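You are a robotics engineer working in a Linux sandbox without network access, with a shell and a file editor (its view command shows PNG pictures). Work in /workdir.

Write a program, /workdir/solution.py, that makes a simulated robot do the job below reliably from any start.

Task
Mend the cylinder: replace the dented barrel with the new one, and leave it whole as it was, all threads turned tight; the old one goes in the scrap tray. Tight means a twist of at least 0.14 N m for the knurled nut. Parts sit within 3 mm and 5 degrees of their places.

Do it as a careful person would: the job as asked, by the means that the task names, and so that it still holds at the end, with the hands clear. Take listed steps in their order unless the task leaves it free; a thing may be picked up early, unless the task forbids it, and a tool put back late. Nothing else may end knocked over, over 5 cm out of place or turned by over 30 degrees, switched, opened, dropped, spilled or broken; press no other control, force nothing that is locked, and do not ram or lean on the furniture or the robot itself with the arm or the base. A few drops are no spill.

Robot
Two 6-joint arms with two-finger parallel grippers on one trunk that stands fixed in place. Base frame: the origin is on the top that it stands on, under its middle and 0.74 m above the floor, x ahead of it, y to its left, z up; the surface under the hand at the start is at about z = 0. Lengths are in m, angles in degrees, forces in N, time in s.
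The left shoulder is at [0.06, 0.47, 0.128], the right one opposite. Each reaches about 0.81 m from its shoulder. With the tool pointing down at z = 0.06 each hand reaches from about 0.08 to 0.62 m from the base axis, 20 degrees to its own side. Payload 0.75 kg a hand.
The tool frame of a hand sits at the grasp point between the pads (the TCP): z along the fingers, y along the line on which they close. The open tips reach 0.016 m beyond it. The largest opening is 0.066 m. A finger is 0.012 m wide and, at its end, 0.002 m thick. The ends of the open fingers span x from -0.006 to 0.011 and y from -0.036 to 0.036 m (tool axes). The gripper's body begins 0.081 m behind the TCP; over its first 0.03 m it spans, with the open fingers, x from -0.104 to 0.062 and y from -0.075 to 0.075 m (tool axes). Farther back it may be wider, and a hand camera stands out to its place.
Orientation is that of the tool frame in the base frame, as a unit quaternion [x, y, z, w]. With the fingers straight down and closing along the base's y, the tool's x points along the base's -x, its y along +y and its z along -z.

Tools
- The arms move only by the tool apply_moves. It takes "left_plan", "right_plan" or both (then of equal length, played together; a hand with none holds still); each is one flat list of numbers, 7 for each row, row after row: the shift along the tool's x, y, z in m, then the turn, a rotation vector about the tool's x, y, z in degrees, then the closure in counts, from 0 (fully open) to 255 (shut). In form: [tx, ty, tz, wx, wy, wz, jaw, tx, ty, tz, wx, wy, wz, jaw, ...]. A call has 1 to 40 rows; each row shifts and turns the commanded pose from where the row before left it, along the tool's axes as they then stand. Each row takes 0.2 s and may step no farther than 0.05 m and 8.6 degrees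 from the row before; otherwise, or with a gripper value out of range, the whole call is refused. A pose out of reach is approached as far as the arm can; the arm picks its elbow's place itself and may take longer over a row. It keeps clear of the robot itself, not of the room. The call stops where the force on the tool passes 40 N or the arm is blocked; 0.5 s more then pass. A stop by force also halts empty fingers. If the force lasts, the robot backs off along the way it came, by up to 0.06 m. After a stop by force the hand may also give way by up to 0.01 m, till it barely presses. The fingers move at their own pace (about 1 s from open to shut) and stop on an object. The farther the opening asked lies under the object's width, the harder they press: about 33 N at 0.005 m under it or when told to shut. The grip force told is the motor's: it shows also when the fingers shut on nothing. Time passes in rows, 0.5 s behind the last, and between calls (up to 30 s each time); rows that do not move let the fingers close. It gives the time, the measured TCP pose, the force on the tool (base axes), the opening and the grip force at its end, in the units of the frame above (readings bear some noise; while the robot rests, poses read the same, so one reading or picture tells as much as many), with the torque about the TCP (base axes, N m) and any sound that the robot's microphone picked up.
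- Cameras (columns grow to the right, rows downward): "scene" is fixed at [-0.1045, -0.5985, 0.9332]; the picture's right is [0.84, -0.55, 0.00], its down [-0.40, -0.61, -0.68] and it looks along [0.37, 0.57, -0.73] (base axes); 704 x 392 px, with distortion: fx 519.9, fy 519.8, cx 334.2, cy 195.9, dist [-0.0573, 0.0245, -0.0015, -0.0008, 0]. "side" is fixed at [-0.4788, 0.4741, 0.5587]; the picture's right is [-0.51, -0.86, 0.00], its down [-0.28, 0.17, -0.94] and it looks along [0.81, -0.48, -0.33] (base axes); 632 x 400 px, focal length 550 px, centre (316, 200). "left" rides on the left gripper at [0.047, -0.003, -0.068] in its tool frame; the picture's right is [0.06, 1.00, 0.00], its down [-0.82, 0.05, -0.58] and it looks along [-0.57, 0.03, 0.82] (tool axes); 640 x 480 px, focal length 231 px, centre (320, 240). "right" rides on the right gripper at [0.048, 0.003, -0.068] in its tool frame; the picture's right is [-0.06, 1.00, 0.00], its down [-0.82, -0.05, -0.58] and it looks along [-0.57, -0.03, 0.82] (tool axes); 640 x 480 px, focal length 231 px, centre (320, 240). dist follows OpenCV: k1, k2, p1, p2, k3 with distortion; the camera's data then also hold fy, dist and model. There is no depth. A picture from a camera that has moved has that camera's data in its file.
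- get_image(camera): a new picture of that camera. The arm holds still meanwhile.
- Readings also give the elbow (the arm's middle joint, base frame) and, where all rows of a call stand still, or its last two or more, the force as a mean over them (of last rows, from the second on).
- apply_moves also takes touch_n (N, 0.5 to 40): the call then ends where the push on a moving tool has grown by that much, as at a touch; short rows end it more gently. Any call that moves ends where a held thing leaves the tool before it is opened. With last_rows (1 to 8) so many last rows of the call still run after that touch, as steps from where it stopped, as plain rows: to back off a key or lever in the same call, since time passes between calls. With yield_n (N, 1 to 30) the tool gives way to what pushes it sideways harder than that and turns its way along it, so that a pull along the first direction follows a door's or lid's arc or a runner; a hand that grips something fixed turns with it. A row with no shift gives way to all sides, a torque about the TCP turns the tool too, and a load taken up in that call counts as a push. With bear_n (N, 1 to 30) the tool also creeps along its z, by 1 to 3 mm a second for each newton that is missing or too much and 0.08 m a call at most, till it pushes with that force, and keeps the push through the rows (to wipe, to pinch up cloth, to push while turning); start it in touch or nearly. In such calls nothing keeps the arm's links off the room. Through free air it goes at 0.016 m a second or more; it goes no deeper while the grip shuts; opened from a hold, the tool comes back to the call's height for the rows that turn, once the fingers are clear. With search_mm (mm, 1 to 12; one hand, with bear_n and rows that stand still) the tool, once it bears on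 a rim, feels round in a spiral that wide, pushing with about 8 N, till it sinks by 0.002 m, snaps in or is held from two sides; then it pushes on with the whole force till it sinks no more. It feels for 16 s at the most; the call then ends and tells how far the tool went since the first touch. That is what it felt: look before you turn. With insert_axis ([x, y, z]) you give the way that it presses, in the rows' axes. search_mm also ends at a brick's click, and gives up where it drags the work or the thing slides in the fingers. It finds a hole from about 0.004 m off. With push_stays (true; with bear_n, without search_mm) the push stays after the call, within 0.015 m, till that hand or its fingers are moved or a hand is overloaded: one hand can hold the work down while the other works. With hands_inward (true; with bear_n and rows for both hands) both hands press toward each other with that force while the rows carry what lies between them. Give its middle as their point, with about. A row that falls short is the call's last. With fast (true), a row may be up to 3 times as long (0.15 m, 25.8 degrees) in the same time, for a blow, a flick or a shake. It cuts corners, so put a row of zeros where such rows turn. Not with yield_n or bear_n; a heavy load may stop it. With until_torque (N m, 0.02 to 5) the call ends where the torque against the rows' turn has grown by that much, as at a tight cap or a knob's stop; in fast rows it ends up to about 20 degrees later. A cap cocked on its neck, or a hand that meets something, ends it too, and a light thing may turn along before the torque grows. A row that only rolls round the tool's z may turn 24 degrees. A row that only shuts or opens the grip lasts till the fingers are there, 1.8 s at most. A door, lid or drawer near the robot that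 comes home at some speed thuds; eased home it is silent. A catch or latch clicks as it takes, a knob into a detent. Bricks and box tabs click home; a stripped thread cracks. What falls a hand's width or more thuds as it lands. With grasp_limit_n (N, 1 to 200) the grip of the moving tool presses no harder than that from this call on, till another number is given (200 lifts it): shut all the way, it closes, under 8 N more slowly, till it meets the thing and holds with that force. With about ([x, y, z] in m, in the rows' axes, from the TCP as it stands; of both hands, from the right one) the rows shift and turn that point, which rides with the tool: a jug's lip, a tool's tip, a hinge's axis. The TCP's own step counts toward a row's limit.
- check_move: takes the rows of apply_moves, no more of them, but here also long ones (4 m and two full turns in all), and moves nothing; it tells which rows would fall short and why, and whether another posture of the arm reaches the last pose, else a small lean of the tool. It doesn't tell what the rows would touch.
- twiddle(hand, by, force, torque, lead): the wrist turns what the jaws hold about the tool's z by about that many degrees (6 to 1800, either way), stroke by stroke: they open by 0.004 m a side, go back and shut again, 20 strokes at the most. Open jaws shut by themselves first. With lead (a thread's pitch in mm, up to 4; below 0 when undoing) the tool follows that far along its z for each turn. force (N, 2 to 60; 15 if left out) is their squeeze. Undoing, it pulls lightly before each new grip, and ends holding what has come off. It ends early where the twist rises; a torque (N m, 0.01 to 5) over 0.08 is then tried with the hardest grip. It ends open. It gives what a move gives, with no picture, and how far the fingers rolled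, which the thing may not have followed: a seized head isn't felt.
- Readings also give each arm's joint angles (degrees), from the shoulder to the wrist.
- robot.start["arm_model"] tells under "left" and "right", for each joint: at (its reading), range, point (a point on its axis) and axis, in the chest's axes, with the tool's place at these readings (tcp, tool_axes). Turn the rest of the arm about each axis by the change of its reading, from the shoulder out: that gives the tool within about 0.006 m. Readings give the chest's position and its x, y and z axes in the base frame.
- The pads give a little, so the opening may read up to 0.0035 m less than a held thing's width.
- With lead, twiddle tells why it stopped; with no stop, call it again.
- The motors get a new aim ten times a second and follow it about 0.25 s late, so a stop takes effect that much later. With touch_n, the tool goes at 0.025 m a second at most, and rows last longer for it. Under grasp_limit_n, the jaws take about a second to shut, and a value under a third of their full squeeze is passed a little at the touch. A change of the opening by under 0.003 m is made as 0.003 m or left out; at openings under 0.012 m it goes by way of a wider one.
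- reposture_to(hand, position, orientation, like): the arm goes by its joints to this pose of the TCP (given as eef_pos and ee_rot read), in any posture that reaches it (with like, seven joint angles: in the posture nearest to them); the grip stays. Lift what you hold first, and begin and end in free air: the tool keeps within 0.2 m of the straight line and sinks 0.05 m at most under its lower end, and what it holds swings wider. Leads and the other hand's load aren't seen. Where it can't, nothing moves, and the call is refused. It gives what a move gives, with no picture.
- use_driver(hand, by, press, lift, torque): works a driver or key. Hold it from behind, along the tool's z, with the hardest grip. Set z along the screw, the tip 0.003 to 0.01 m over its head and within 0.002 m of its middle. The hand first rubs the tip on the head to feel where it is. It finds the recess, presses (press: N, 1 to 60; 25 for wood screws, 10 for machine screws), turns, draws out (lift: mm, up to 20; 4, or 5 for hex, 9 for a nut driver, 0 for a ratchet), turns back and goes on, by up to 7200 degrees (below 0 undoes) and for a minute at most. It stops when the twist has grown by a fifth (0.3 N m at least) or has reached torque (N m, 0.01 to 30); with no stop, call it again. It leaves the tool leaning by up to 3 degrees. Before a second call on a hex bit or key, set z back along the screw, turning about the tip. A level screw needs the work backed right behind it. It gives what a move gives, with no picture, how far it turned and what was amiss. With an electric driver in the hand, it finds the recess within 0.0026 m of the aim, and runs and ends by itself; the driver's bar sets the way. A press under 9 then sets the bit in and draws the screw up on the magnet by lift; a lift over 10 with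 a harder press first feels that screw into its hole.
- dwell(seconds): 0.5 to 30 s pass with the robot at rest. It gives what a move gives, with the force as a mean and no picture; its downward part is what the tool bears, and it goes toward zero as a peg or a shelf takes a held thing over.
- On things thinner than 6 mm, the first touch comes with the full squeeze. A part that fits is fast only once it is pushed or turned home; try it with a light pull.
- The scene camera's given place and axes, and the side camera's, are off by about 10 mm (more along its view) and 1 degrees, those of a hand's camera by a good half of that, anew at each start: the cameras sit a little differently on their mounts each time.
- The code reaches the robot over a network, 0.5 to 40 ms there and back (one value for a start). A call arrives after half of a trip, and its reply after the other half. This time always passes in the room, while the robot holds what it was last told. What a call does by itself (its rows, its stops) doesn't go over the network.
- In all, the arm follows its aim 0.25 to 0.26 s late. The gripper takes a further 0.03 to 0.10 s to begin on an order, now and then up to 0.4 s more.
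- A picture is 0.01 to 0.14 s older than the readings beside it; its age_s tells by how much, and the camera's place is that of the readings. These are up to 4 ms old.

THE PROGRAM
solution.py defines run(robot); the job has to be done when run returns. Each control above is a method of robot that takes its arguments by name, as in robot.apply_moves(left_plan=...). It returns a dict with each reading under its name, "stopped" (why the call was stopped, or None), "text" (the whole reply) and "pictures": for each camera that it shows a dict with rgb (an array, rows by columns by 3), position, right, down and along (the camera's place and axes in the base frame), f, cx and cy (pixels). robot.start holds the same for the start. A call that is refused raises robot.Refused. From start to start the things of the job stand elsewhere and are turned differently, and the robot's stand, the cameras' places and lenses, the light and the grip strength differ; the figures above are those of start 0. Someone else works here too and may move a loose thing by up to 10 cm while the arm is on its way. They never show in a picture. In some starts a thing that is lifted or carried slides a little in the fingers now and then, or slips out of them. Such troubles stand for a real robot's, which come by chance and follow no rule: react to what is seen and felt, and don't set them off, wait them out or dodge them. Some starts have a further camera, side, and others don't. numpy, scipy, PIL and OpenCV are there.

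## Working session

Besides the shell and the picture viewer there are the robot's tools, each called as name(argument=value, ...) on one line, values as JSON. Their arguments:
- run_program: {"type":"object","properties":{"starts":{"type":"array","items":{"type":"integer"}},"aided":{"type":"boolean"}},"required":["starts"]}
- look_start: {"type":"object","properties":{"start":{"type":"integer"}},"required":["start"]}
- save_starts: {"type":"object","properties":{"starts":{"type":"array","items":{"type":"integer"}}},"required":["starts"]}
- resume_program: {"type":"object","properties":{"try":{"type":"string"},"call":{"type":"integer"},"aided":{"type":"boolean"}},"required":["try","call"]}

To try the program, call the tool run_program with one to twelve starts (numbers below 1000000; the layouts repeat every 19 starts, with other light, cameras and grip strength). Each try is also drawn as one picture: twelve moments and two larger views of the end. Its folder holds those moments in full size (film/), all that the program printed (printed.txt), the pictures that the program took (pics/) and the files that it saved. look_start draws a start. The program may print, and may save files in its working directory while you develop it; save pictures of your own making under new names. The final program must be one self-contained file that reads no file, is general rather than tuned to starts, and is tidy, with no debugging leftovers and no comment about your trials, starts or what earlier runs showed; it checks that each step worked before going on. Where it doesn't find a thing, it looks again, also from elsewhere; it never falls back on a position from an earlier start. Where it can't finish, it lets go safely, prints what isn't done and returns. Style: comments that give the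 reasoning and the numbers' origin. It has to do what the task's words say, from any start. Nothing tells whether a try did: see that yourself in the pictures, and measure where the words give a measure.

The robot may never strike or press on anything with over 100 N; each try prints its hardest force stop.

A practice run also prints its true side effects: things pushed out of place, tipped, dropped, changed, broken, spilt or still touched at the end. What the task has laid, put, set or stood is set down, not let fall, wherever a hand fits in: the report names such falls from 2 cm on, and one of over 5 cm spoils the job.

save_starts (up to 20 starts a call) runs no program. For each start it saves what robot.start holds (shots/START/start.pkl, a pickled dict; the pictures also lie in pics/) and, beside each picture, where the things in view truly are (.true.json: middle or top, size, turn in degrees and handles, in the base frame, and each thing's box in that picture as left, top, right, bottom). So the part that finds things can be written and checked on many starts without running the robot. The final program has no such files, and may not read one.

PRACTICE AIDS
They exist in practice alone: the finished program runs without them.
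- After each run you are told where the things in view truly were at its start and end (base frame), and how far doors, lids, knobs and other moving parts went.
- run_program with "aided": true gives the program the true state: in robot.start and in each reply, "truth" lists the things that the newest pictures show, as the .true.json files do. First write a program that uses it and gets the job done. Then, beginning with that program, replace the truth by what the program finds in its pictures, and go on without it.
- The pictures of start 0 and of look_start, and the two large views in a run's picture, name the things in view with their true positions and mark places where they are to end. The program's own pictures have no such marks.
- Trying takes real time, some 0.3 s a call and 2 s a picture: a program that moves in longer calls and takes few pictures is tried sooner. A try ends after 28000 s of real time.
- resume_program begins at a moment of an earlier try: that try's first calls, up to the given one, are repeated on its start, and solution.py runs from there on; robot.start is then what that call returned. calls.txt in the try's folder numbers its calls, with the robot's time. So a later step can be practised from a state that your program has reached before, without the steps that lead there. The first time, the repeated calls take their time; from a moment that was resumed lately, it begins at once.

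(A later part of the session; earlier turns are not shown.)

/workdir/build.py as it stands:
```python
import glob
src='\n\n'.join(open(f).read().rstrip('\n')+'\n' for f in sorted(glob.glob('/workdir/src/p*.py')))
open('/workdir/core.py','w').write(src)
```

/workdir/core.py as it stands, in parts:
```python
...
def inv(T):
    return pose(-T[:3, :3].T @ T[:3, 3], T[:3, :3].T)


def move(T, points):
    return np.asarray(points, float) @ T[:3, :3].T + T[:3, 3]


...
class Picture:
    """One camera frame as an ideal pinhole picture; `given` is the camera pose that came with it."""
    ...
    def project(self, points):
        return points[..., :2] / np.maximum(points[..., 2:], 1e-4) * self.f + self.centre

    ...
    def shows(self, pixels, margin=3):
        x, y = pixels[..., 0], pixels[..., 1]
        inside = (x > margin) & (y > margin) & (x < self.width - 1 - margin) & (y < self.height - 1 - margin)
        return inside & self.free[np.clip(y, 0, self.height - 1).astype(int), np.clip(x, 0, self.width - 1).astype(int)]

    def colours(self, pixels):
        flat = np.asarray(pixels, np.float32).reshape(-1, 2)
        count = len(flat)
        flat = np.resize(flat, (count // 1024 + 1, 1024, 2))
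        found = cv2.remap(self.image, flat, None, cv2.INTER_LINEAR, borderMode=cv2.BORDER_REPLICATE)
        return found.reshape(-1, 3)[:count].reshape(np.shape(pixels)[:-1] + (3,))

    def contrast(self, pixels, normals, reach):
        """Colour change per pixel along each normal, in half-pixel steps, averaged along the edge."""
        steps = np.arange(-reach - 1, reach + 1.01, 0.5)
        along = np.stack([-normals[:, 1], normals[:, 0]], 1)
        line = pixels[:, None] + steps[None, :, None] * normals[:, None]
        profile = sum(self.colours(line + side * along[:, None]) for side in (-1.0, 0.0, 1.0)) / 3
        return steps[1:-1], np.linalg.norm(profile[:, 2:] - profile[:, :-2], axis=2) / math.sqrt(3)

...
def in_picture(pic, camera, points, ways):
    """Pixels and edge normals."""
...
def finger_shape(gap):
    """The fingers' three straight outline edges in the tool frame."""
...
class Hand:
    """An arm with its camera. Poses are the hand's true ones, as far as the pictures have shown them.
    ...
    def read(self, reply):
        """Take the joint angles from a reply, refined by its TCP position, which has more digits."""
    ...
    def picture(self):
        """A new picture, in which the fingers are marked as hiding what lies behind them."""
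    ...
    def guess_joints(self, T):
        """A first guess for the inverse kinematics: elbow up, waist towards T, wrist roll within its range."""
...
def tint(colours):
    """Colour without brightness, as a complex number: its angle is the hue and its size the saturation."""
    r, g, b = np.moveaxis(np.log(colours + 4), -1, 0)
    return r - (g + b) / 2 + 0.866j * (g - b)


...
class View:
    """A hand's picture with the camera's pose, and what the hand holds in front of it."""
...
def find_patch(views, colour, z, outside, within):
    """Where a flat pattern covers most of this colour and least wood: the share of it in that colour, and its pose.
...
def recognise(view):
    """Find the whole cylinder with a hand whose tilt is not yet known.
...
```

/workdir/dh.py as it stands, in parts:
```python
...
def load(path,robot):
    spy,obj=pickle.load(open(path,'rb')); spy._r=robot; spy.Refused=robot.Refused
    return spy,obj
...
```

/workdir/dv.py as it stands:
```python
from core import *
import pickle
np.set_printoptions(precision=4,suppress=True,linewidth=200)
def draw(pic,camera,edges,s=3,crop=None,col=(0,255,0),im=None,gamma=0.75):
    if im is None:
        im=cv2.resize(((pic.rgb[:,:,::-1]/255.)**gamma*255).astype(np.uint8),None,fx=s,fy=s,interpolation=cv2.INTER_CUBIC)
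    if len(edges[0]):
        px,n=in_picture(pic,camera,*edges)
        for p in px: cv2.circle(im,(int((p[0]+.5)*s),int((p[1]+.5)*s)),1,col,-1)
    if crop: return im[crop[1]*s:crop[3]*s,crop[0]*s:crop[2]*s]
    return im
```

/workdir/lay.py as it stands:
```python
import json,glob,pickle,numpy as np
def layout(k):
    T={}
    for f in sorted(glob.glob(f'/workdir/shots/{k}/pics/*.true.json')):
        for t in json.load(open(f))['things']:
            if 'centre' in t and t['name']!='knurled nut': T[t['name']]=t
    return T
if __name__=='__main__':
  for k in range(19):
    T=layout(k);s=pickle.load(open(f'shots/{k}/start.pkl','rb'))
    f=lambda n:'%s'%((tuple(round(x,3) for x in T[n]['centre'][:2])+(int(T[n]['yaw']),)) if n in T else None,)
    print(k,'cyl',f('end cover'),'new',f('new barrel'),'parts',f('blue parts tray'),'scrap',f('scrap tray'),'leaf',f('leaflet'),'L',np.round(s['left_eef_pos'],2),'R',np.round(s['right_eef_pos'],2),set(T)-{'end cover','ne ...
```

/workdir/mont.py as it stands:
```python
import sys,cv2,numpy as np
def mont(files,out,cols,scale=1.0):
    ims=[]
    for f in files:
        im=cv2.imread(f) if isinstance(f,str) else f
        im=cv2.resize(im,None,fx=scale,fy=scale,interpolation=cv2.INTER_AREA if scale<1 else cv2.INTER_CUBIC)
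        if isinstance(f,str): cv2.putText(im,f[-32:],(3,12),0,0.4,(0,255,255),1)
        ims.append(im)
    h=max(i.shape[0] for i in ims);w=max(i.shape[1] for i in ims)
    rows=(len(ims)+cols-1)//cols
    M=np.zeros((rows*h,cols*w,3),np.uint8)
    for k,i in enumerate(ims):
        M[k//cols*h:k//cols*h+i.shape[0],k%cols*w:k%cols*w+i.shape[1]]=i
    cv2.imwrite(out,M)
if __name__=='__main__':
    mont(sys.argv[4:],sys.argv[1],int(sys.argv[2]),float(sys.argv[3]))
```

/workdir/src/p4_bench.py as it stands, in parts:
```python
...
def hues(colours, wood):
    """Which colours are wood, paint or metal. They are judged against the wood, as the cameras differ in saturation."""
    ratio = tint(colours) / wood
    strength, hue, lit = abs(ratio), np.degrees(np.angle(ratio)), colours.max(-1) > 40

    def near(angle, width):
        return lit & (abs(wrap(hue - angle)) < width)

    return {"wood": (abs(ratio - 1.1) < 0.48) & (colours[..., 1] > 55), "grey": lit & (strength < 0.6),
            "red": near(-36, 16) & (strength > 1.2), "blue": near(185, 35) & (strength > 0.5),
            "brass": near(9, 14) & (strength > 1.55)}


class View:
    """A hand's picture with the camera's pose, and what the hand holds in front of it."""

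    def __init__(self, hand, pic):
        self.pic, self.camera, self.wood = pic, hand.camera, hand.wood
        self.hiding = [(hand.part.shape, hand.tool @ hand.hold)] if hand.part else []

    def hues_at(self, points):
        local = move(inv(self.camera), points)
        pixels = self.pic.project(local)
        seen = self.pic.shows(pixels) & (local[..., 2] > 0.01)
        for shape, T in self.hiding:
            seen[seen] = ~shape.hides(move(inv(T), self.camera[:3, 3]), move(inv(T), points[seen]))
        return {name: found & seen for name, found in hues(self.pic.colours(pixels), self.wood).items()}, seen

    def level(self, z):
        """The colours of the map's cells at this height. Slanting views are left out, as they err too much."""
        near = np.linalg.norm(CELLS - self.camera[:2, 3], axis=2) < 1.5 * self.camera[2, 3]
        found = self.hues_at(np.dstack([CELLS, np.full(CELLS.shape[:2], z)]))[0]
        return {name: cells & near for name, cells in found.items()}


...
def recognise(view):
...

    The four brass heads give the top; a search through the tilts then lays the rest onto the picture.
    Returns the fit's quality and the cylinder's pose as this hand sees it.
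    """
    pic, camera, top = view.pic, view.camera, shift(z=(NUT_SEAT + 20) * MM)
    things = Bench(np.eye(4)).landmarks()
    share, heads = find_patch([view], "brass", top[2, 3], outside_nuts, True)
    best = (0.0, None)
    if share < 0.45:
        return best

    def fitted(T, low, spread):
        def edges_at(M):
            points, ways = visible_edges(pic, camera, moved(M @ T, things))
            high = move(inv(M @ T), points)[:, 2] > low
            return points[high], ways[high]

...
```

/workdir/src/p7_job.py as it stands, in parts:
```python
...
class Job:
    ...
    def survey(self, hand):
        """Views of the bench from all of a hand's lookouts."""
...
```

run_program(starts=[1,3,4,6,7,12,15,18], aided=true)

```text
start 1: the program crashed; ended at 106 s after 38 calls; force stops 0; side effects: none; picture: runs/015_start1/film.png
truly, at the start (base frame, m): new barrel middle [0.35, 0.018, 0.035], turned 38.0 degrees; end cover middle [0.235, 0.125, 0.149], turned -90.0 degrees; knurled nut middle [0.212, 0.148, 0.17], turned -90.0 degrees; knurled nut middle [0.258, 0.148, 0.17], turned -90.0 degrees; knurled nut middle [0.212, 0.102, 0.17], turned -90.0 degrees; knurled nut middle [0.258, 0.102, 0.17], turned -90.0 degrees; dented barrel middle [0.235, 0.125, 0.105], turned -90.0 degrees; scrap tray top [0.182, -0.144, 0.004], turned -91.0 degrees; leaflet middle [0.578, 0.113, 0.133], turned -74.0 degrees; blue parts tray middle [0.255, 0.445, 0.008], turned -90.0 degrees
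truly, at the end (base frame, m): new barrel middle [0.35, 0.018, 0.035], turned 38.0 degrees; end cover middle [0.235, 0.125, 0.149], turned -90.0 degrees; knurled nut middle [0.212, 0.148, 0.17], turned -90.0 degrees; knurled nut middle [0.258, 0.148, 0.17], turned -90.0 degrees; knurled nut middle [0.212, 0.102, 0.17], turned -90.0 degrees; knurled nut middle [0.258, 0.102, 0.17], turned -90.0 degrees; dented barrel middle [0.235, 0.125, 0.105], turned -90.0 degrees; scrap tray top [0.182, -0.144, 0.004], turned -91.0 degrees; leaflet middle [0.578, 0.113, 0.133], turned -74.0 degrees; scrap tray middle [0.182, -0.144, 0.018], turned -91.0 degrees
right None [-5.  8.  1.] [ 0.4  0.6  0.   0.3 -2.2  1.   0. ]
right 0.0 [-5.  8.  1.] [ 0.4  0.6  0.   0.3 -2.2  1.   0. ]
right 0.0 [-5.  8.  1.] [ 0.4  0.6  0.   0.3 -2.2  1.   0. ]
right 0.0 [-5.  8.  1.] [ 0.4  0.6  0.   0.3 -2.2  1.   0. ]
right 0.8232738358135416 [-6. 10.  1.] [ 0.1  0.5 -0.2  0.6 -2.3  0.8 -0.4]
left None [-13.   4.   0.] [-0.7  1.6  0.2  0.7 -5.   1.  -1.2]
left 0.8928206611030267 [-14.   3.  -0.] [-0.2  1.3  0.2  0.6 -4.8  0.8 -2. ]
left 0.9155200700878329 [-12.   5.   1.] [-0.   1.2  0.3  0.9 -4.5  0.4 -2.3]
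left 0.9752530002049528 [-12.   4.  -2.] [-0.   1.   0.4  0.3 -4.4  0.9 -2.4]
Traceback (most recent call last):
  File "solution.py", line 7, in run
    for h in job.hands[::-1]: views+=job.survey(h)
                                     ~~~~~~~~~~^^^
  File "/workdir/core.py", line 1021, in survey
    raise Trouble(f"the {hand.name} camera does not find the cylinder")
core.Trouble: the left camera does not find the cylinder

start 3: the program ran to its end; ended at 69 s after 27 calls; force stops 0; side effects: none; picture: runs/015_start3/film.png
truly, at the start (base frame, m): new barrel middle [0.149, 0.111, 0.035], turned -29.0 degrees; end cover middle [0.235, 0.125, 0.149], turned -90.0 degrees; knurled nut middle [0.212, 0.148, 0.17], turned -90.0 degrees; knurled nut middle [0.258, 0.148, 0.17], turned -90.0 degrees; knurled nut middle [0.212, 0.102, 0.17], turned -90.0 degrees; knurled nut middle [0.258, 0.102, 0.17], turned -90.0 degrees; dented barrel middle [0.235, 0.125, 0.105], turned -90.0 degrees; scrap tray top [0.237, -0.172, 0.004], turned -123.0 degrees; leaflet middle [0.524, 0.049, 0.133], turned -82.0 degrees; blue parts tray middle [0.255, 0.445, 0.008], turned -90.0 degrees; scrap tray middle [0.237, -0.172, 0.018], turned -123.0 degrees
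truly, at the end (base frame, m): new barrel middle [0.149, 0.111, 0.035], turned -29.0 degrees; end cover middle [0.235, 0.125, 0.149], turned -90.0 degrees; knurled nut middle [0.212, 0.148, 0.17], turned -90.0 degrees; knurled nut middle [0.258, 0.148, 0.17], turned -90.0 degrees; knurled nut middle [0.212, 0.102, 0.17], turned -90.0 degrees; knurled nut middle [0.258, 0.102, 0.17], turned -90.0 degrees; dented barrel middle [0.235, 0.125, 0.105], turned -90.0 degrees; scrap tray top [0.237, -0.172, 0.004], turned -123.0 degrees; scrap tray middle [0.237, -0.172, 0.018], turned -123.0 degrees; leaflet middle [0.524, 0.049, 0.133], turned -82.0 degrees
right None [14.  1.  1.] [-0.2 -1.3 -0.3  0.   4.1  0.8  0.2]
right 0.0 [14.  1.  1.] [-0.2 -1.3 -0.3  0.   4.1  0.8  0.2]
right 0.0 [14.  1.  1.] [-0.2 -1.3 -0.3  0.   4.1  0.8  0.2]
right 0.8626798763090572 [13.  3.  2.] [-0.6 -1.5 -0.2  0.   4.1  0.9 -0.4]
right 0.8713992840868495 [10.  8.  1.] [-1.6 -2.1 -0.  -0.5  4.   1.2 -1.9]
left None [18. 13.  0.] [-2.2  0.2  0.1  0.6 -1.   1.  -1.8]
left 0.9755475842944313 [23. 17.  1.] [-2.7  0.9  0.2  0.6 -1.   1.  -0.7]
left 0.8878041990464329 [22. 16.  1.] [-2.5  0.7  0.1  0.7 -0.9  1.  -1. ]
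left 0.8832622375255021 [19. 18.  2.] [-2.9  0.4  0.2  0.8 -0.8  0.8 -0.8]
left 0.9048910760884588 [20. 18.  1.] [-3.   0.5  0.1  0.7 -0.8  0.9 -0.7]
CHECKPOINT survey call 27

start 4: the program ran to its end; ended at 97 s after 34 calls; force stops 0; side effects: none; picture: runs/015_start4/film.png
truly, at the start (base frame, m): new barrel middle [0.29, 0.124, 0.035], turned -133.0 degrees; end cover middle [0.185, -0.025, 0.149], turned -90.0 degrees; knurled nut middle [0.162, -0.002, 0.17], turned -90.0 degrees; knurled nut middle [0.208, -0.002, 0.17], turned -90.0 degrees; knurled nut middle [0.162, -0.048, 0.17], turned -90.0 degrees; knurled nut middle [0.208, -0.048, 0.17], turned -90.0 degrees; dented barrel middle [0.185, -0.025, 0.105], turned -90.0 degrees; scrap tray top [0.089, -0.203, 0.004], turned -96.0 degrees; leaflet middle [0.484, -0.139, 0.133], turned -88.0 degrees; scrap tray middle [0.089, -0.203, 0.018], turned -96.0 degrees; blue parts tray middle [0.205, 0.295, 0.008], turned -90.0 degrees
truly, at the end (base frame, m): new barrel middle [0.29, 0.124, 0.035], turned -133.0 degrees; end cover middle [0.185, -0.025, 0.149], turned -90.0 degrees; knurled nut middle [0.162, -0.002, 0.17], turned -90.0 degrees; knurled nut middle [0.208, -0.002, 0.17], turned -90.0 degrees; knurled nut middle [0.162, -0.048, 0.17], turned -90.0 degrees; knurled nut middle [0.208, -0.048, 0.17], turned -90.0 degrees; dented barrel middle [0.185, -0.025, 0.105], turned -90.0 degrees; scrap tray top [0.089, -0.203, 0.004], turned -96.0 degrees; leaflet middle [0.484, -0.139, 0.133], turned -88.0 degrees; blue parts tray middle [0.205, 0.295, 0.008], turned -90.0 degrees; scrap tray middle [0.089, -0.203, 0.018], turned -96.0 degrees
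right None [0. 3. 1.] [ 0.1  0.   0.  -0.  -0.3  0.5  0.1]
right 0.790476070496316 [-2. -8.  1.] [ 1.5  1.2  0.  -0.  -0.5  0.4  2.6]
right 0.8914265980820494 [-1. -8.  1.] [ 1.6  1.4 -0.2  0.1 -0.5  0.5  2.8]
right 0.8877187363820511 [-1. -7. -2.] [ 1.9  1.2 -0.3 -0.6 -0.7  1.3  2.9]
right 0.833526792298176 [-0. -7. -2.] [ 1.7  1.4 -0.2 -0.6 -0.6  1.2  2.9]
left None [-18.  -3.  -1.] [-0.   1.5  0.2 -0.3 -2.8 -1.4 -0.1]
left 0.8084068963367772 [-23. -12.  -2.] [ 1.9  0.5 -0.1  0.1 -3.  -1.6 -2.9]
left 0.811333735776022 [-23. -14.  -0.] [ 3.   0.4  0.5 -0.4 -2.9 -1.7 -4.1]
left 0.747984764153236 [-23. -14.   1.] [ 3.   0.4  0.8 -0.6 -2.9 -1.6 -4.1]
left 0.918522900842019 [-18. -14.   2.] [ 3.3  1.   0.6 -0.1 -2.9 -1.8 -3.9]
CHECKPOINT survey call 34

start 6: the program ran to its end; ended at 78 s after 26 calls; force stops 0; side effects: none; picture: runs/015_start6/film.png
truly, at the start (base frame, m): new barrel middle [0.045, 0.178, 0.035], turned -60.0 degrees; end cover middle [0.235, 0.125, 0.149], turned -90.0 degrees; knurled nut middle [0.212, 0.148, 0.17], turned -90.0 degrees; knurled nut middle [0.258, 0.148, 0.17], turned -90.0 degrees; knurled nut middle [0.212, 0.102, 0.17], turned -90.0 degrees; knurled nut middle [0.258, 0.102, 0.17], turned -90.0 degrees; dented barrel middle [0.235, 0.125, 0.105], turned -90.0 degrees; scrap tray top [0.174, -0.162, 0.004], turned -94.0 degrees; leaflet middle [0.503, 0.181, 0.133], turned -107.0 degrees; blue parts tray middle [0.255, 0.445, 0.008], turned -90.0 degrees
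truly, at the end (base frame, m): new barrel middle [0.045, 0.178, 0.035], turned -60.0 degrees; end cover middle [0.235, 0.125, 0.149], turned -90.0 degrees; knurled nut middle [0.212, 0.148, 0.17], turned -90.0 degrees; knurled nut middle [0.258, 0.148, 0.17], turned -90.0 degrees; knurled nut middle [0.212, 0.102, 0.17], turned -90.0 degrees; knurled nut middle [0.258, 0.102, 0.17], turned -90.0 degrees; dented barrel middle [0.235, 0.125, 0.105], turned -90.0 degrees; scrap tray top [0.174, -0.162, 0.004], turned -94.0 degrees; leaflet middle [0.503, 0.181, 0.133], turned -107.0 degrees; blue parts tray middle [0.255, 0.445, 0.008], turned -90.0 degrees
right None [-4. -2. -0.] [-0.   0.3 -0.2 -0.2 -1.  -0.5 -0.1]
right 0.0 [-4. -2. -0.] [-0.   0.3 -0.2 -0.2 -1.  -0.5 -0.1]
right 0.0 [-4. -2. -0.] [-0.   0.3 -0.2 -0.2 -1.  -0.5 -0.1]
right 0.0 [-4. -2. -0.] [-0.   0.3 -0.2 -0.2 -1.  -0.5 -0.1]
right 0.8273466192042255 [-4. -4. -0.] [ 0.3  0.6 -0.4  0.1 -1.1 -0.6  0.5]
left None [-9. -4. -0.] [ 0.6  0.3  0.1 -0.  -0.3 -0.3  0.5]
left 0.9250924113131794 [-14.  -6.   2.] [ 1.2 -0.2  0.3  0.1 -0.6 -0.6 -0.6]
left 0.9014717380375742 [-13.  -6.   1.] [ 1.3 -0.2  0.2  0.1 -0.4 -0.6 -0.7]
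left 0.8817749317486765 [-12.  -7.  -1.] [ 1.3 -0.2  0.2 -0.3 -0.4 -0.1 -0.7]
left 0.9656184266787728 [-10.  -7.  -0.] [ 1.5  0.   0.1 -0.1 -0.4 -0.2 -0.6]
CHECKPOINT survey call 26

start 7: the program ran to its end; ended at 116 s after 41 calls; force stops 0; side effects: none; picture: runs/015_start7/film.png
truly, at the start (base frame, m): new barrel middle [0.133, 0.096, 0.035], turned 112.0 degrees; end cover middle [0.235, 0.025, 0.149], turned -90.0 degrees; knurled nut middle [0.212, 0.048, 0.17], turned -90.0 degrees; knurled nut middle [0.258, 0.048, 0.17], turned -90.0 degrees; knurled nut middle [0.212, 0.002, 0.17], turned -90.0 degrees; knurled nut middle [0.258, 0.002, 0.17], turned -90.0 degrees; dented barrel middle [0.235, 0.025, 0.105], turned -90.0 degrees; scrap tray top [0.25, -0.25, 0.004], turned -77.0 degrees; scrap tray middle [0.25, -0.25, 0.018], turned -77.0 degrees; blue parts tray middle [0.255, 0.345, 0.008], turned -90.0 degrees; leaflet middle [0.595, 0.106, 0.133], turned -99.0 degrees
truly, at the end (base frame, m): new barrel middle [0.133, 0.096, 0.035], turned 112.0 degrees; end cover middle [0.235, 0.025, 0.149], turned -90.0 degrees; knurled nut middle [0.212, 0.048, 0.17], turned -90.0 degrees; knurled nut middle [0.258, 0.048, 0.17], turned -90.0 degrees; knurled nut middle [0.212, 0.002, 0.17], turned -90.0 degrees; knurled nut middle [0.258, 0.002, 0.17], turned -90.0 degrees; dented barrel middle [0.235, 0.025, 0.105], turned -90.0 degrees; scrap tray top [0.25, -0.25, 0.004], turned -77.0 degrees; blue parts tray middle [0.255, 0.345, 0.008], turned -90.0 degrees; scrap tray middle [0.25, -0.25, 0.018], turned -77.0 degrees; leaflet middle [0.595, 0.106, 0.133], turned -99.0 degrees
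right None [ 8. -7. -1.] [ 0.1 -0.5 -0.4  0.   2.1 -0.8  0.2]
right 0.0 [ 8. -7. -1.] [ 0.1 -0.5 -0.4  0.   2.1 -0.8  0.2]
right 0.924725295625228 [ 9. -7. -2.] [-0.5 -1.  -0.1 -0.2  2.1 -0.9 -0.8]
right 0.9053651617024805 [ 9. -7. -1.] [-0.6 -0.8 -0.2 -0.1  2.  -1.1 -0.8]
right 0.0 [ 9. -7. -1.] [-0.6 -0.8 -0.2 -0.1  2.  -1.1 -0.8]
left None [11.  1. -0.] [-1.3  0.1 -0.1 -0.5  1.4 -0.8 -0.8]
left 0.5974837502019512 [11.  1. -0.] [-1.3  0.1 -0.1 -0.5  1.4 -0.8 -0.8]
left 0.6362787663629643 [11.  1. -0.] [-1.3  0.1 -0.1 -0.5  1.4 -0.8 -0.8]
left 0.0 [11.  1. -0.] [-1.3  0.1 -0.1 -0.5  1.4 -0.8 -0.8]
left 0.0 [11.  1. -0.] [-1.3  0.1 -0.1 -0.5  1.4 -0.8 -0.8]
CHECKPOINT survey call 41

start 12: the program ran to its end; ended at 67 s after 26 calls; force stops 0; side effects: none; picture: runs/015_start12/film.png
truly, at the start (base frame, m): new barrel middle [0.333, 0.11, 0.035], turned -66.0 degrees; end cover middle [0.235, 0.125, 0.149], turned -90.0 degrees; knurled nut middle [0.212, 0.148, 0.17], turned -90.0 degrees; knurled nut middle [0.258, 0.148, 0.17], turned -90.0 degrees; knurled nut middle [0.212, 0.102, 0.17], turned -90.0 degrees; knurled nut middle [0.258, 0.102, 0.17], turned -90.0 degrees; dented barrel middle [0.235, 0.125, 0.105], turned -90.0 degrees; scrap tray top [0.225, -0.17, 0.004], turned -97.0 degrees; blue parts tray middle [0.255, 0.445, 0.008], turned -90.0 degrees; scrap tray middle [0.225, -0.17, 0.018], turned -97.0 degrees; leaflet middle [0.552, 0.024, 0.133], turned -80.0 degrees
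truly, at the end (base frame, m): new barrel middle [0.333, 0.11, 0.035], turned -66.0 degrees; end cover middle [0.235, 0.125, 0.149], turned -90.0 degrees; knurled nut middle [0.212, 0.148, 0.17], turned -90.0 degrees; knurled nut middle [0.258, 0.148, 0.17], turned -90.0 degrees; knurled nut middle [0.212, 0.102, 0.17], turned -90.0 degrees; knurled nut middle [0.258, 0.102, 0.17], turned -90.0 degrees; dented barrel middle [0.235, 0.125, 0.105], turned -90.0 degrees; scrap tray top [0.225, -0.17, 0.004], turned -97.0 degrees; scrap tray middle [0.225, -0.17, 0.018], turned -97.0 degrees; leaflet middle [0.552, 0.024, 0.133], turned -80.0 degrees
right None [7. 1. 0.] [-0.1 -0.6 -0.   0.1  2.   0.4  0.1]
right 0.0 [7. 1. 0.] [-0.1 -0.6 -0.   0.1  2.   0.4  0.1]
right 0.8956495324918438 [5. 5. 0.] [-0.9 -1.   0.  -0.   2.   0.5 -1.2]
right 0.0 [5. 5. 0.] [-0.9 -1.   0.  -0.   2.   0.5 -1.2]
right 0.8586848051240088 [ 4.  6. -0.] [-0.9 -1.1  0.  -0.1  2.   0.6 -1.2]
left None [ 7.  4. -0.] [-0.3 -0.3 -0.  -0.  -0.1 -0.  -0.3]
left 0.9445552549592425 [ 8.  7. -0.] [-1.1  0.2 -0.1  0.  -0.3  0.2  0.8]
left 0.8175613019087811 [ 9.  9. -0.] [-1.3  0.3 -0.  -0.1 -0.2  0.1  1.2]
left 0.8840434153669768 [ 7. 10.  1.] [-1.6  0.1  0.1 -0.  -0.2  0.1  1.3]
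left 0.9363003735336799 [8. 9. 0.] [-1.5  0.1  0.1 -0.1 -0.1  0.1  1.3]
CHECKPOINT survey call 26

start 15: the program ran to its end; ended at 68 s after 26 calls; force stops 0; side effects: none; picture: runs/015_start15/film.png
truly, at the start (base frame, m): new barrel middle [0.299, -0.003, 0.035], turned -100.0 degrees; end cover middle [0.165, 0.075, 0.149], turned 90.0 degrees; knurled nut middle [0.188, 0.052, 0.17], turned 90.0 degrees; knurled nut middle [0.142, 0.052, 0.17], turned 90.0 degrees; knurled nut middle [0.188, 0.098, 0.17], turned 90.0 degrees; knurled nut middle [0.142, 0.098, 0.17], turned 90.0 degrees; dented barrel middle [0.165, 0.075, 0.105], turned 90.0 degrees; scrap tray top [0.265, 0.226, 0.004], turned 126.0 degrees; scrap tray middle [0.265, 0.226, 0.018], turned 126.0 degrees; blue parts tray middle [0.145, -0.245, 0.008], turned 90.0 degrees
truly, at the end (base frame, m): new barrel middle [0.299, -0.003, 0.035], turned -100.0 degrees; end cover middle [0.165, 0.075, 0.149], turned 90.0 degrees; knurled nut middle [0.188, 0.052, 0.17], turned 90.0 degrees; knurled nut middle [0.142, 0.052, 0.17], turned 90.0 degrees; knurled nut middle [0.188, 0.098, 0.17], turned 90.0 degrees; knurled nut middle [0.142, 0.098, 0.17], turned 90.0 degrees; dented barrel middle [0.165, 0.075, 0.105], turned 90.0 degrees; scrap tray top [0.265, 0.226, 0.004], turned 126.0 degrees; blue parts tray middle [0.145, -0.245, 0.008], turned 90.0 degrees; scrap tray middle [0.265, 0.226, 0.018], turned 126.0 degrees
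right None [ 7. -1.  0.] [-0.1 -0.6 -0.   0.   2.   0.2  0.1]
right 0.8101163125489182 [ 6. -3.  3.] [ 0.  -0.6  0.2  0.2  2.   0.   0.2]
right 0.7978690679257662 [4. 2. 2.] [-0.7 -1.1  0.1  0.1  2.1  0.2 -1.1]
right 0.7462009082800138 [ 6.  4. -1.] [-0.8 -1.  -0.2 -0.1  2.2  0.6 -1.1]
right 0.721487861568575 [ 7.  3. -1.] [-0.8 -0.9 -0.3  0.3  2.2  0.3 -0.9]
left None [ 2.  5. -2.] [-0.5  0.2  0.1 -0.5 -0.2 -1.7 -0.5]
left 0.8563972764150416 [ 4.  8. -1.] [-1.1  0.5  0.2 -0.7 -0.2 -1.4  0.4]
left 0.8551984148479818 [ 4.  8. -1.] [-1.   0.6  0.2 -0.5 -0.1 -1.7  0.4]
left 0.8391576638449177 [ 6.  8. -1.] [-0.8  0.7  0.2 -0.5 -0.1 -1.7  0.3]
left 0.8442311114236328 [ 5.  8. -1.] [-0.9  0.6  0.2 -0.4 -0.1 -1.8  0.3]
CHECKPOINT survey call 26

start 18: the program ran to its end; ended at 86 s after 31 calls; force stops 0; side effects: none; picture: runs/015_start18/film.png
truly, at the start (base frame, m): new barrel middle [0.154, 0.081, 0.035], turned 99.0 degrees; end cover middle [0.235, 0.125, 0.149], turned -90.0 degrees; knurled nut middle [0.212, 0.148, 0.17], turned -90.0 degrees; knurled nut middle [0.258, 0.148, 0.17], turned -90.0 degrees; knurled nut middle [0.212, 0.102, 0.17], turned -90.0 degrees; knurled nut middle [0.258, 0.102, 0.17], turned -90.0 degrees; dented barrel middle [0.235, 0.125, 0.105], turned -90.0 degrees; scrap tray top [0.139, -0.108, 0.004], turned -92.0 degrees; leaflet middle [0.485, 0.219, 0.133], turned -78.0 degrees; blue parts tray middle [0.255, 0.445, 0.008], turned -90.0 degrees
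truly, at the end (base frame, m): new barrel middle [0.154, 0.081, 0.035], turned 99.0 degrees; end cover middle [0.235, 0.125, 0.149], turned -90.0 degrees; knurled nut middle [0.212, 0.148, 0.17], turned -90.0 degrees; knurled nut middle [0.258, 0.148, 0.17], turned -90.0 degrees; knurled nut middle [0.212, 0.102, 0.17], turned -90.0 degrees; knurled nut middle [0.258, 0.102, 0.17], turned -90.0 degrees; dented barrel middle [0.235, 0.125, 0.105], turned -90.0 degrees; scrap tray top [0.139, -0.108, 0.004], turned -92.0 degrees; leaflet middle [0.485, 0.219, 0.133], turned -78.0 degrees; scrap tray middle [0.139, -0.108, 0.018], turned -92.0 degrees; blue parts tray middle [0.255, 0.445, 0.008], turned -90.0 degrees
right None [ -6. -10.  -2.] [-0.3  0.4  0.1 -0.4 -0.8 -1.7 -0.2]
right 0.0 [ -6. -10.  -2.] [-0.3  0.4  0.1 -0.4 -0.8 -1.7 -0.2]
right 0.0 [ -6. -10.  -2.] [-0.3  0.4  0.1 -0.4 -0.8 -1.7 -0.2]
right 0.0 [ -6. -10.  -2.] [-0.3  0.4  0.1 -0.4 -0.8 -1.7 -0.2]
right 0.7979291226341338 [-10.  -2.  -2.] [-1.9 -0.5  0.2 -0.4 -0.8 -1.7 -2.7]
left None [ 9. -5. -1.] [-1.6  0.3  0.1 -0.1  0.6 -1.1 -0.6]
left 0.9088706347347493 [ 8. -5. -1.] [-2.1  0.7 -0.1  0.1  0.5 -1.1  0.3]
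left 0.9313141695614868 [ 9. -5. -1.] [-2.1  0.8 -0.1  0.   0.5 -1.   0.3]
left 0.9243777795866756 [ 9. -5. -1.] [-2.1  0.8 -0.  -0.1  0.5 -1.   0.4]
left 0.8904260972038137 [11. -5. -1.] [-1.9  1.1 -0.   0.1  0.4 -1.1  0.4]
CHECKPOINT survey call 31
```

```bash
cd /workdir
ls runs/015_start1/pics | grep left.png | tr '\n' ' '; ls runs/015_start7/pics | grep png | tr '\n' ' '; python3 - <<'E'
from mont import mont
import glob,cv2
a=sorted(glob.glob('runs/015_start1/pics/*left.png'))[2:7]+sorted(glob.glob('runs/015_start7/pics/*right.png'))[2:7]+sorted(glob.glob('runs/015_start7/pics/*left.png'))[2:7]
mont([cv2.imread(f)[:340] for f in a],'v/a.png',3,.7)
E
```

```text
000_left.png 001_left.png 022_left.png 026_left.png 029_left.png 031_left.png 034_left.png 036_left.png 040_left.png 044_left.png 046_left.png 049_left.png 000_left.png 000_right.png 000_scene.png 000_side.png 001_left.png 002_right.png 006_right.png 010_right.png 013_right.png 015_right.png 018_right.png 020_right.png 024_right.png 029_left.png 033_left.png 036_left.png 039_left.png 041_left.png 044_left.png 048_left.png 052_left.png 054_left.png 
```

View /workdir/v/a.png

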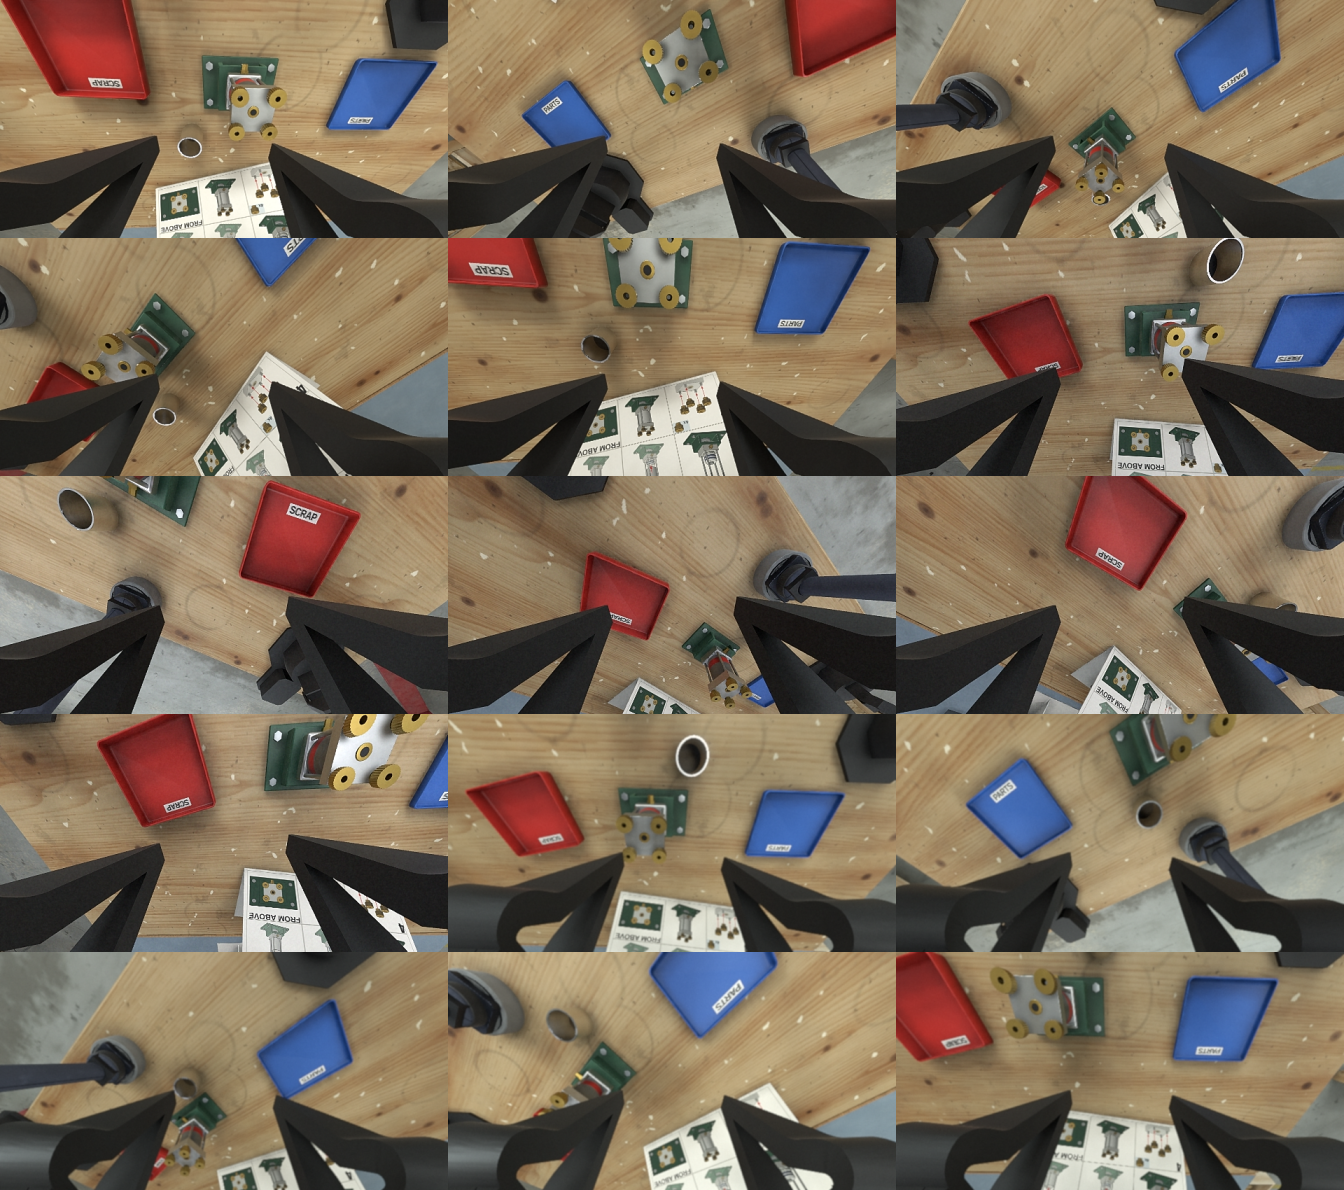

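```bash
cd /workdir; cat > t4.py <<'E'
from dv import *
import json,glob,time,sys
class R:
    def get_image(s,camera): return {'pictures':{camera:s.data}}
def data(f):
    d=json.load(open(f.replace('.png','.json')));d['rgb']=cv2.imread(f)[:,:,::-1];return d
def hand(run,k,n):
    r=R();r.start=pickle.load(open(f'shots/{k%19}/start.pkl','rb'));r.start['pictures'][n]=data(f'runs/{run}_start{k}/pics/000_{n}.png');return Hand(r,n)
def shots(run,k,n):
    h=hand(run,k,n)
    for f in sorted(glob.glob(f'runs/{run}_start{k}/pics/*_{n}.png'))[1:]:
        h.robot.data=data(f);h.q=h.guess_joints(Picture(h.robot.data).given@inv(h.given_mount));yield f,h,h.picture()
def blur(h,pic):
    F=finger_shape(h.gap);px,nr=in_picture(pic,h.mount,F.points,F.ways)
    s,g=pic.contrast(px,nr,5);g=g/g.sum(1,keepdims=True);return np.median(1/(g.max(1)*2*2.5))
if __name__=='__main__':
  for k in (1,4,7,18):
    for n in ('left','right'):
        out=[]
        for i,(f,h,pic) in enumerate(shots('015',k,n)):
            if i==0: out.append('blur %.2f wood %.2f'%(blur(h,pic),abs(h.wood)));continue
            if i>5:break
            v=View(h,pic);sh,T=find_patch([v],'brass',.18,outside_nuts,True);sc=recognise(v)[0]
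            out.append('%.2f/%.2f'%(sh,sc))
        print(k,n,*out)
E
python3 t4.py
```

```text
1 left blur 0.71 wood 0.43 0.24/0.00 0.41/0.00 0.30/0.00 0.41/0.00 0.20/0.00
1 right blur 0.65 wood 0.38 0.83/0.91 0.02/0.00 0.01/0.00 0.01/0.00 0.01/0.00
4 left blur 0.90 wood 0.36 0.74/0.81 0.65/0.81 0.03/0.00 0.00/0.00 0.02/0.00
4 right blur 0.94 wood 0.40 0.01/0.00 0.00/0.00 0.21/0.00 0.53/0.87 0.03/0.00
7 left blur 1.18 wood 0.37 0.57/0.61 0.30/0.00 0.79/0.70 0.21/0.00 0.56/0.71
7 right blur 0.68 wood 0.36 0.38/0.00 0.07/0.00 0.67/0.92 0.00/0.00 0.41/0.00
18 left blur 0.74 wood 0.44 0.41/0.00 0.31/0.00 0.57/0.90 0.49/0.91 0.38/0.00
18 right blur 0.94 wood 0.34 0.75/0.87 0.21/0.00 0.03/0.00 0.03/0.00 0.23/0.00
```

```bash
cd /workdir; cat > t5.py <<'E'
from dh import *
for k in (3,4,6,7,12,15,18):
    spy,(job,views)=pickle.load(open(f'runs/015_start{k}/survey.pkl','rb'))
    for side in (0,1):
        B=[];W=[]
        for v in views[side*5:side*5+5]:
            t=np.linspace(0,6.28,16)
            P=np.concatenate([move(n.seat,np.c_[.007*np.cos(t),.007*np.sin(t),0*t+.02]) for n in job.bench.nuts])
            L=move(inv(v.camera),P);px=v.pic.project(L);ok=v.pic.shows(px)
            B+=list(tint(v.pic.colours(px)[ok])/v.wood)
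            r=(tint(v.pic.image[:200:3,::3])/v.wood).ravel();W+=list(r[abs(r-1.1)<.6])
        B=np.array(B);W=np.array(W);p=lambda x:np.percentile(x,[10,50,90]).round(2)
        print(k,'%.2f'%abs(v.wood),'brass',p(abs(B)),p(np.degrees(np.angle(B))).round(),'wood',np.percentile(abs(W),[2,50,90,98]).round(2),np.percentile(np.degrees(np.angle(W)),[2,50,90,98]).round())
E
python3 t5.py
```

```text
3 0.25 brass [2.09 2.27 2.35] [12. 13. 14.] wood [0.75 1.04 1.33 1.55] [-4.  1.  4.  9.]
3 0.26 brass [2.2  2.31 2.41] [11. 12. 13.] wood [0.69 0.97 1.25 1.49] [-5.  1.  4.  7.]
4 0.40 brass [0.71 1.65 1.78] [ 9. 10. 19.] wood [0.65 0.98 1.25 1.46] [-8.  0.  3.  6.]
4 0.36 brass [1.91 1.97 2.03] [ 9. 10. 10.] wood [0.7  0.96 1.15 1.3 ] [-4.  1.  3.  5.]
6 0.42 brass [1.85 1.91 1.97] [9. 9. 9.] wood [0.63 1.08 1.35 1.55] [-6.  0.  2.  3.]
6 0.43 brass [1.76 1.82 1.9 ] [7. 9. 9.] wood [0.75 1.   1.18 1.32] [-4.  0.  2.  4.]
7 0.36 brass [1.54 1.81 1.9 ] [10. 11. 12.] wood [0.7  0.96 1.23 1.44] [-7.  0.  3.  5.]
7 0.37 brass [1.81 1.9  1.97] [7. 8. 8.] wood [0.73 1.   1.19 1.31] [-5.  0.  2.  4.]
12 0.31 brass [1.3  1.91 2.08] [ 9. 11. 12.] wood [0.78 1.02 1.34 1.55] [-5.  1.  4.  6.]
12 0.40 brass [1.7  1.8  1.89] [11. 11. 12.] wood [0.78 0.98 1.18 1.37] [-3.  0.  2.  4.]
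15 0.42 brass [1.51 1.75 1.82] [6. 7. 8.] wood [0.74 1.01 1.19 1.34] [-5. -1.  1.  2.]
15 0.41 brass [1.78 1.84 1.9 ] [7. 9. 9.] wood [0.79 1.01 1.21 1.38] [-6. -0.  2.  4.]
18 0.34 brass [1.89 1.94 2.  ] [12. 13. 14.] wood [0.78 1.01 1.32 1.53] [-6.  1.  3.  4.]
18 0.44 brass [1.68 1.75 1.81] [ 8. 10. 11.] wood [0.71 0.95 1.14 1.32] [-4.  0.  2.  4.]
```

```bash
cd /workdir; python3 - <<'E'
from mont import mont
import glob,cv2
a=sorted(glob.glob('runs/015_start4/pics/*right.png'))[2:5]+sorted(glob.glob('runs/015_start18/pics/*left.png'))[2:3]+sorted(glob.glob('runs/015_start18/pics/*right.png'))[2:4]
mont([cv2.imread(f)[:300] for f in a],'v/a.png',3,.7)
E
```

```text
(no output)
```

View /workdir/v/a.png

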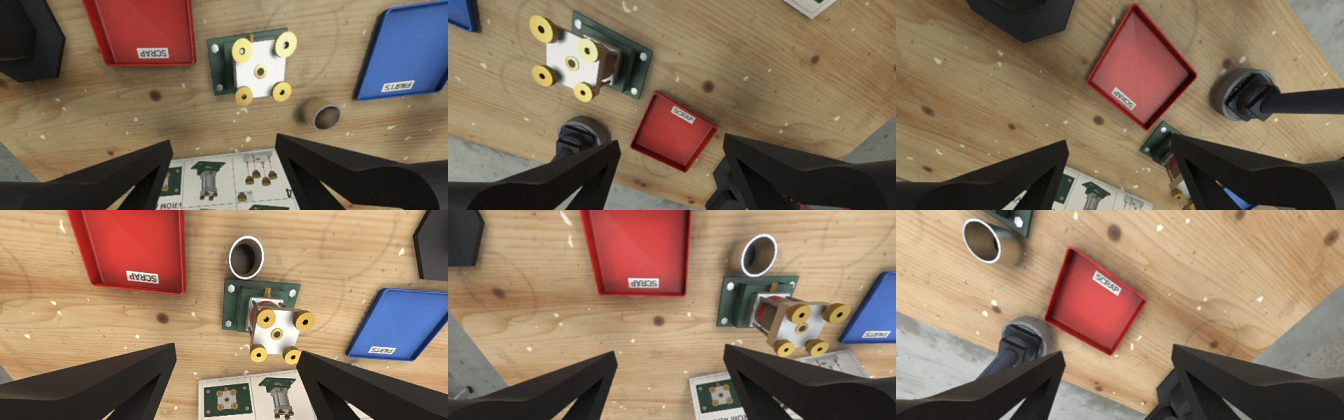

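```bash
cd /workdir; python3 - <<'E'
s=open('src/p4_bench.py').read()
a=s.index('    return {"wood"');b=s.index('class View')
s=s[:a]+'''    # Brass is a little yellower and much deeper than the wood; where it glares it is paler but yellower still.
    brass = near(24, 21) & (strength > 0.55) & (strength + hue / 18 > 1.7)
    return {"wood": (abs(ratio - 1.1) < 0.48) & (colours[..., 1] > 55) & ~brass, "brass": brass,
            "red": near(-36, 16) & (strength > 1.2), "blue": near(185, 35) & (strength > 0.5)}


'''+s[b:]
s=s.replace("if share < 0.45:","if share < 0.25:")
open('src/p4_bench.py','w').write(s)
E
python3 build.py; python3 t4.py; cat > t6.py <<'E'
from t4 import *
out=[]
for k in range(19):
    for n in ('left','right'):
        r=R();r.start=pickle.load(open(f'shots/{k}/start.pkl','rb'));r.data=r.start['pictures'][n];h=Hand(r,n);pic=h.picture()
        g=pic.image[:190].mean(2);noise=1.48*np.median(abs(cv2.Laplacian(g,-1)))/20**.5
        out.append('%.2f/%.1f'%(blur(h,pic),noise))
print(*out)
E
python3 t6.py
```

```text
1 left blur 0.71 wood 0.43 0.70/0.90 0.66/0.94 0.81/0.89 0.52/0.90 0.49/0.95
1 right blur 0.65 wood 0.38 0.89/0.91 0.03/0.00 0.11/0.00 0.15/0.00 0.12/0.00
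4 left blur 0.90 wood 0.36 0.80/0.81 0.60/0.81 0.46/0.30 0.03/0.00 0.50/0.18
4 right blur 0.94 wood 0.40 0.64/0.93 0.58/0.88 0.23/0.00 0.62/0.87 0.08/0.00
7 left blur 1.18 wood 0.37 0.68/0.61 0.31/0.64 0.80/0.70 0.21/0.00 0.66/0.71
7 right blur 0.68 wood 0.36 0.58/0.89 0.07/0.00 0.86/0.92 0.14/0.00 0.56/0.92
18 left blur 0.74 wood 0.44 0.79/0.91 0.51/0.92 0.76/0.90 0.49/0.91 0.65/0.93
18 right blur 0.94 wood 0.34 0.82/0.87 0.01/0.00 0.18/0.00 0.15/0.00 0.22/0.00
0.77/1.7 1.01/1.2 0.71/1.5 0.65/1.7 0.94/0.9 1.21/1.0 0.67/2.1 0.74/0.9 0.90/1.3 0.95/1.9 0.72/1.6 0.67/1.4 0.68/1.8 0.61/1.4 1.19/0.9 0.69/2.3 0.74/2.0 0.67/2.1 0.82/1.1 0.88/1.3 0.92/1.3 0.80/1.4 0.70/1.5 0.87/1.1 0.90/1.2 0.67/1.8 0.94/1.1 0.79/1.7 0.92/1.5 0.63/1.5 0.86/1.4 0.90/0.8 0.82/1.6 1.02/0.9 0.71/2.3 0.86/2.7 0.74/1.5 0.93/1.3
```

```bash
cd /workdir; cat > t7.py <<'E'
from t4 import *
for k,n in ((7,'left'),(4,'left'),(15,'right')):
    P=[(h.q.copy(),pic) for f,h,pic in shots('015',k,n)];h=list(shots('015',k,n))[0][1]
    for sig,a in ((1,0),(1.2,.7),(1.2,1.5),(1.2,2.5),(1.6,1.2)):
        out=[]
        for i in (1,2,3,5):
            h.q,pic=P[i];im=pic.image;pic.image=im+a*(im-cv2.GaussianBlur(im,(0,0),sig));pic.image=np.maximum(pic.image,0);pic.edge_maps={}
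            out.append('%.2f'%recognise(View(h,pic))[0]);b=blur(h,pic);pic.image=im
        print(k,n,sig,a,'blur %.2f'%b,*out)
E
python3 t7.py
```

```text
7 left 1 0 blur 1.19 0.61 0.64 0.70 0.71
7 left 1.2 0.7 blur 1.13 0.68 0.71 0.77 0.78
7 left 1.2 1.5 blur 1.13 0.74 0.77 0.81 0.83
7 left 1.2 2.5 blur 1.16 0.79 0.81 0.85 0.86
7 left 1.6 1.2 blur 1.17 0.75 0.77 0.81 0.83
4 left 1 0 blur 0.90 0.81 0.81 0.30 0.18
4 left 1.2 0.7 blur 0.90 0.87 0.86 0.38 0.18
4 left 1.2 1.5 blur 0.92 0.89 0.89 0.45 0.19
4 left 1.2 2.5 blur 0.93 0.91 0.92 0.55 0.28
4 left 1.6 1.2 blur 0.95 0.89 0.89 0.43 0.22
15 right 1 0 blur 0.91 0.83 0.47 0.80 0.00
15 right 1.2 0.7 blur 0.89 0.88 0.47 0.84 0.00
15 right 1.2 1.5 blur 0.92 0.90 0.50 0.87 0.00
15 right 1.2 2.5 blur 0.93 0.93 0.54 0.89 0.00
15 right 1.6 1.2 blur 0.94 0.90 0.51 0.87 0.00
```

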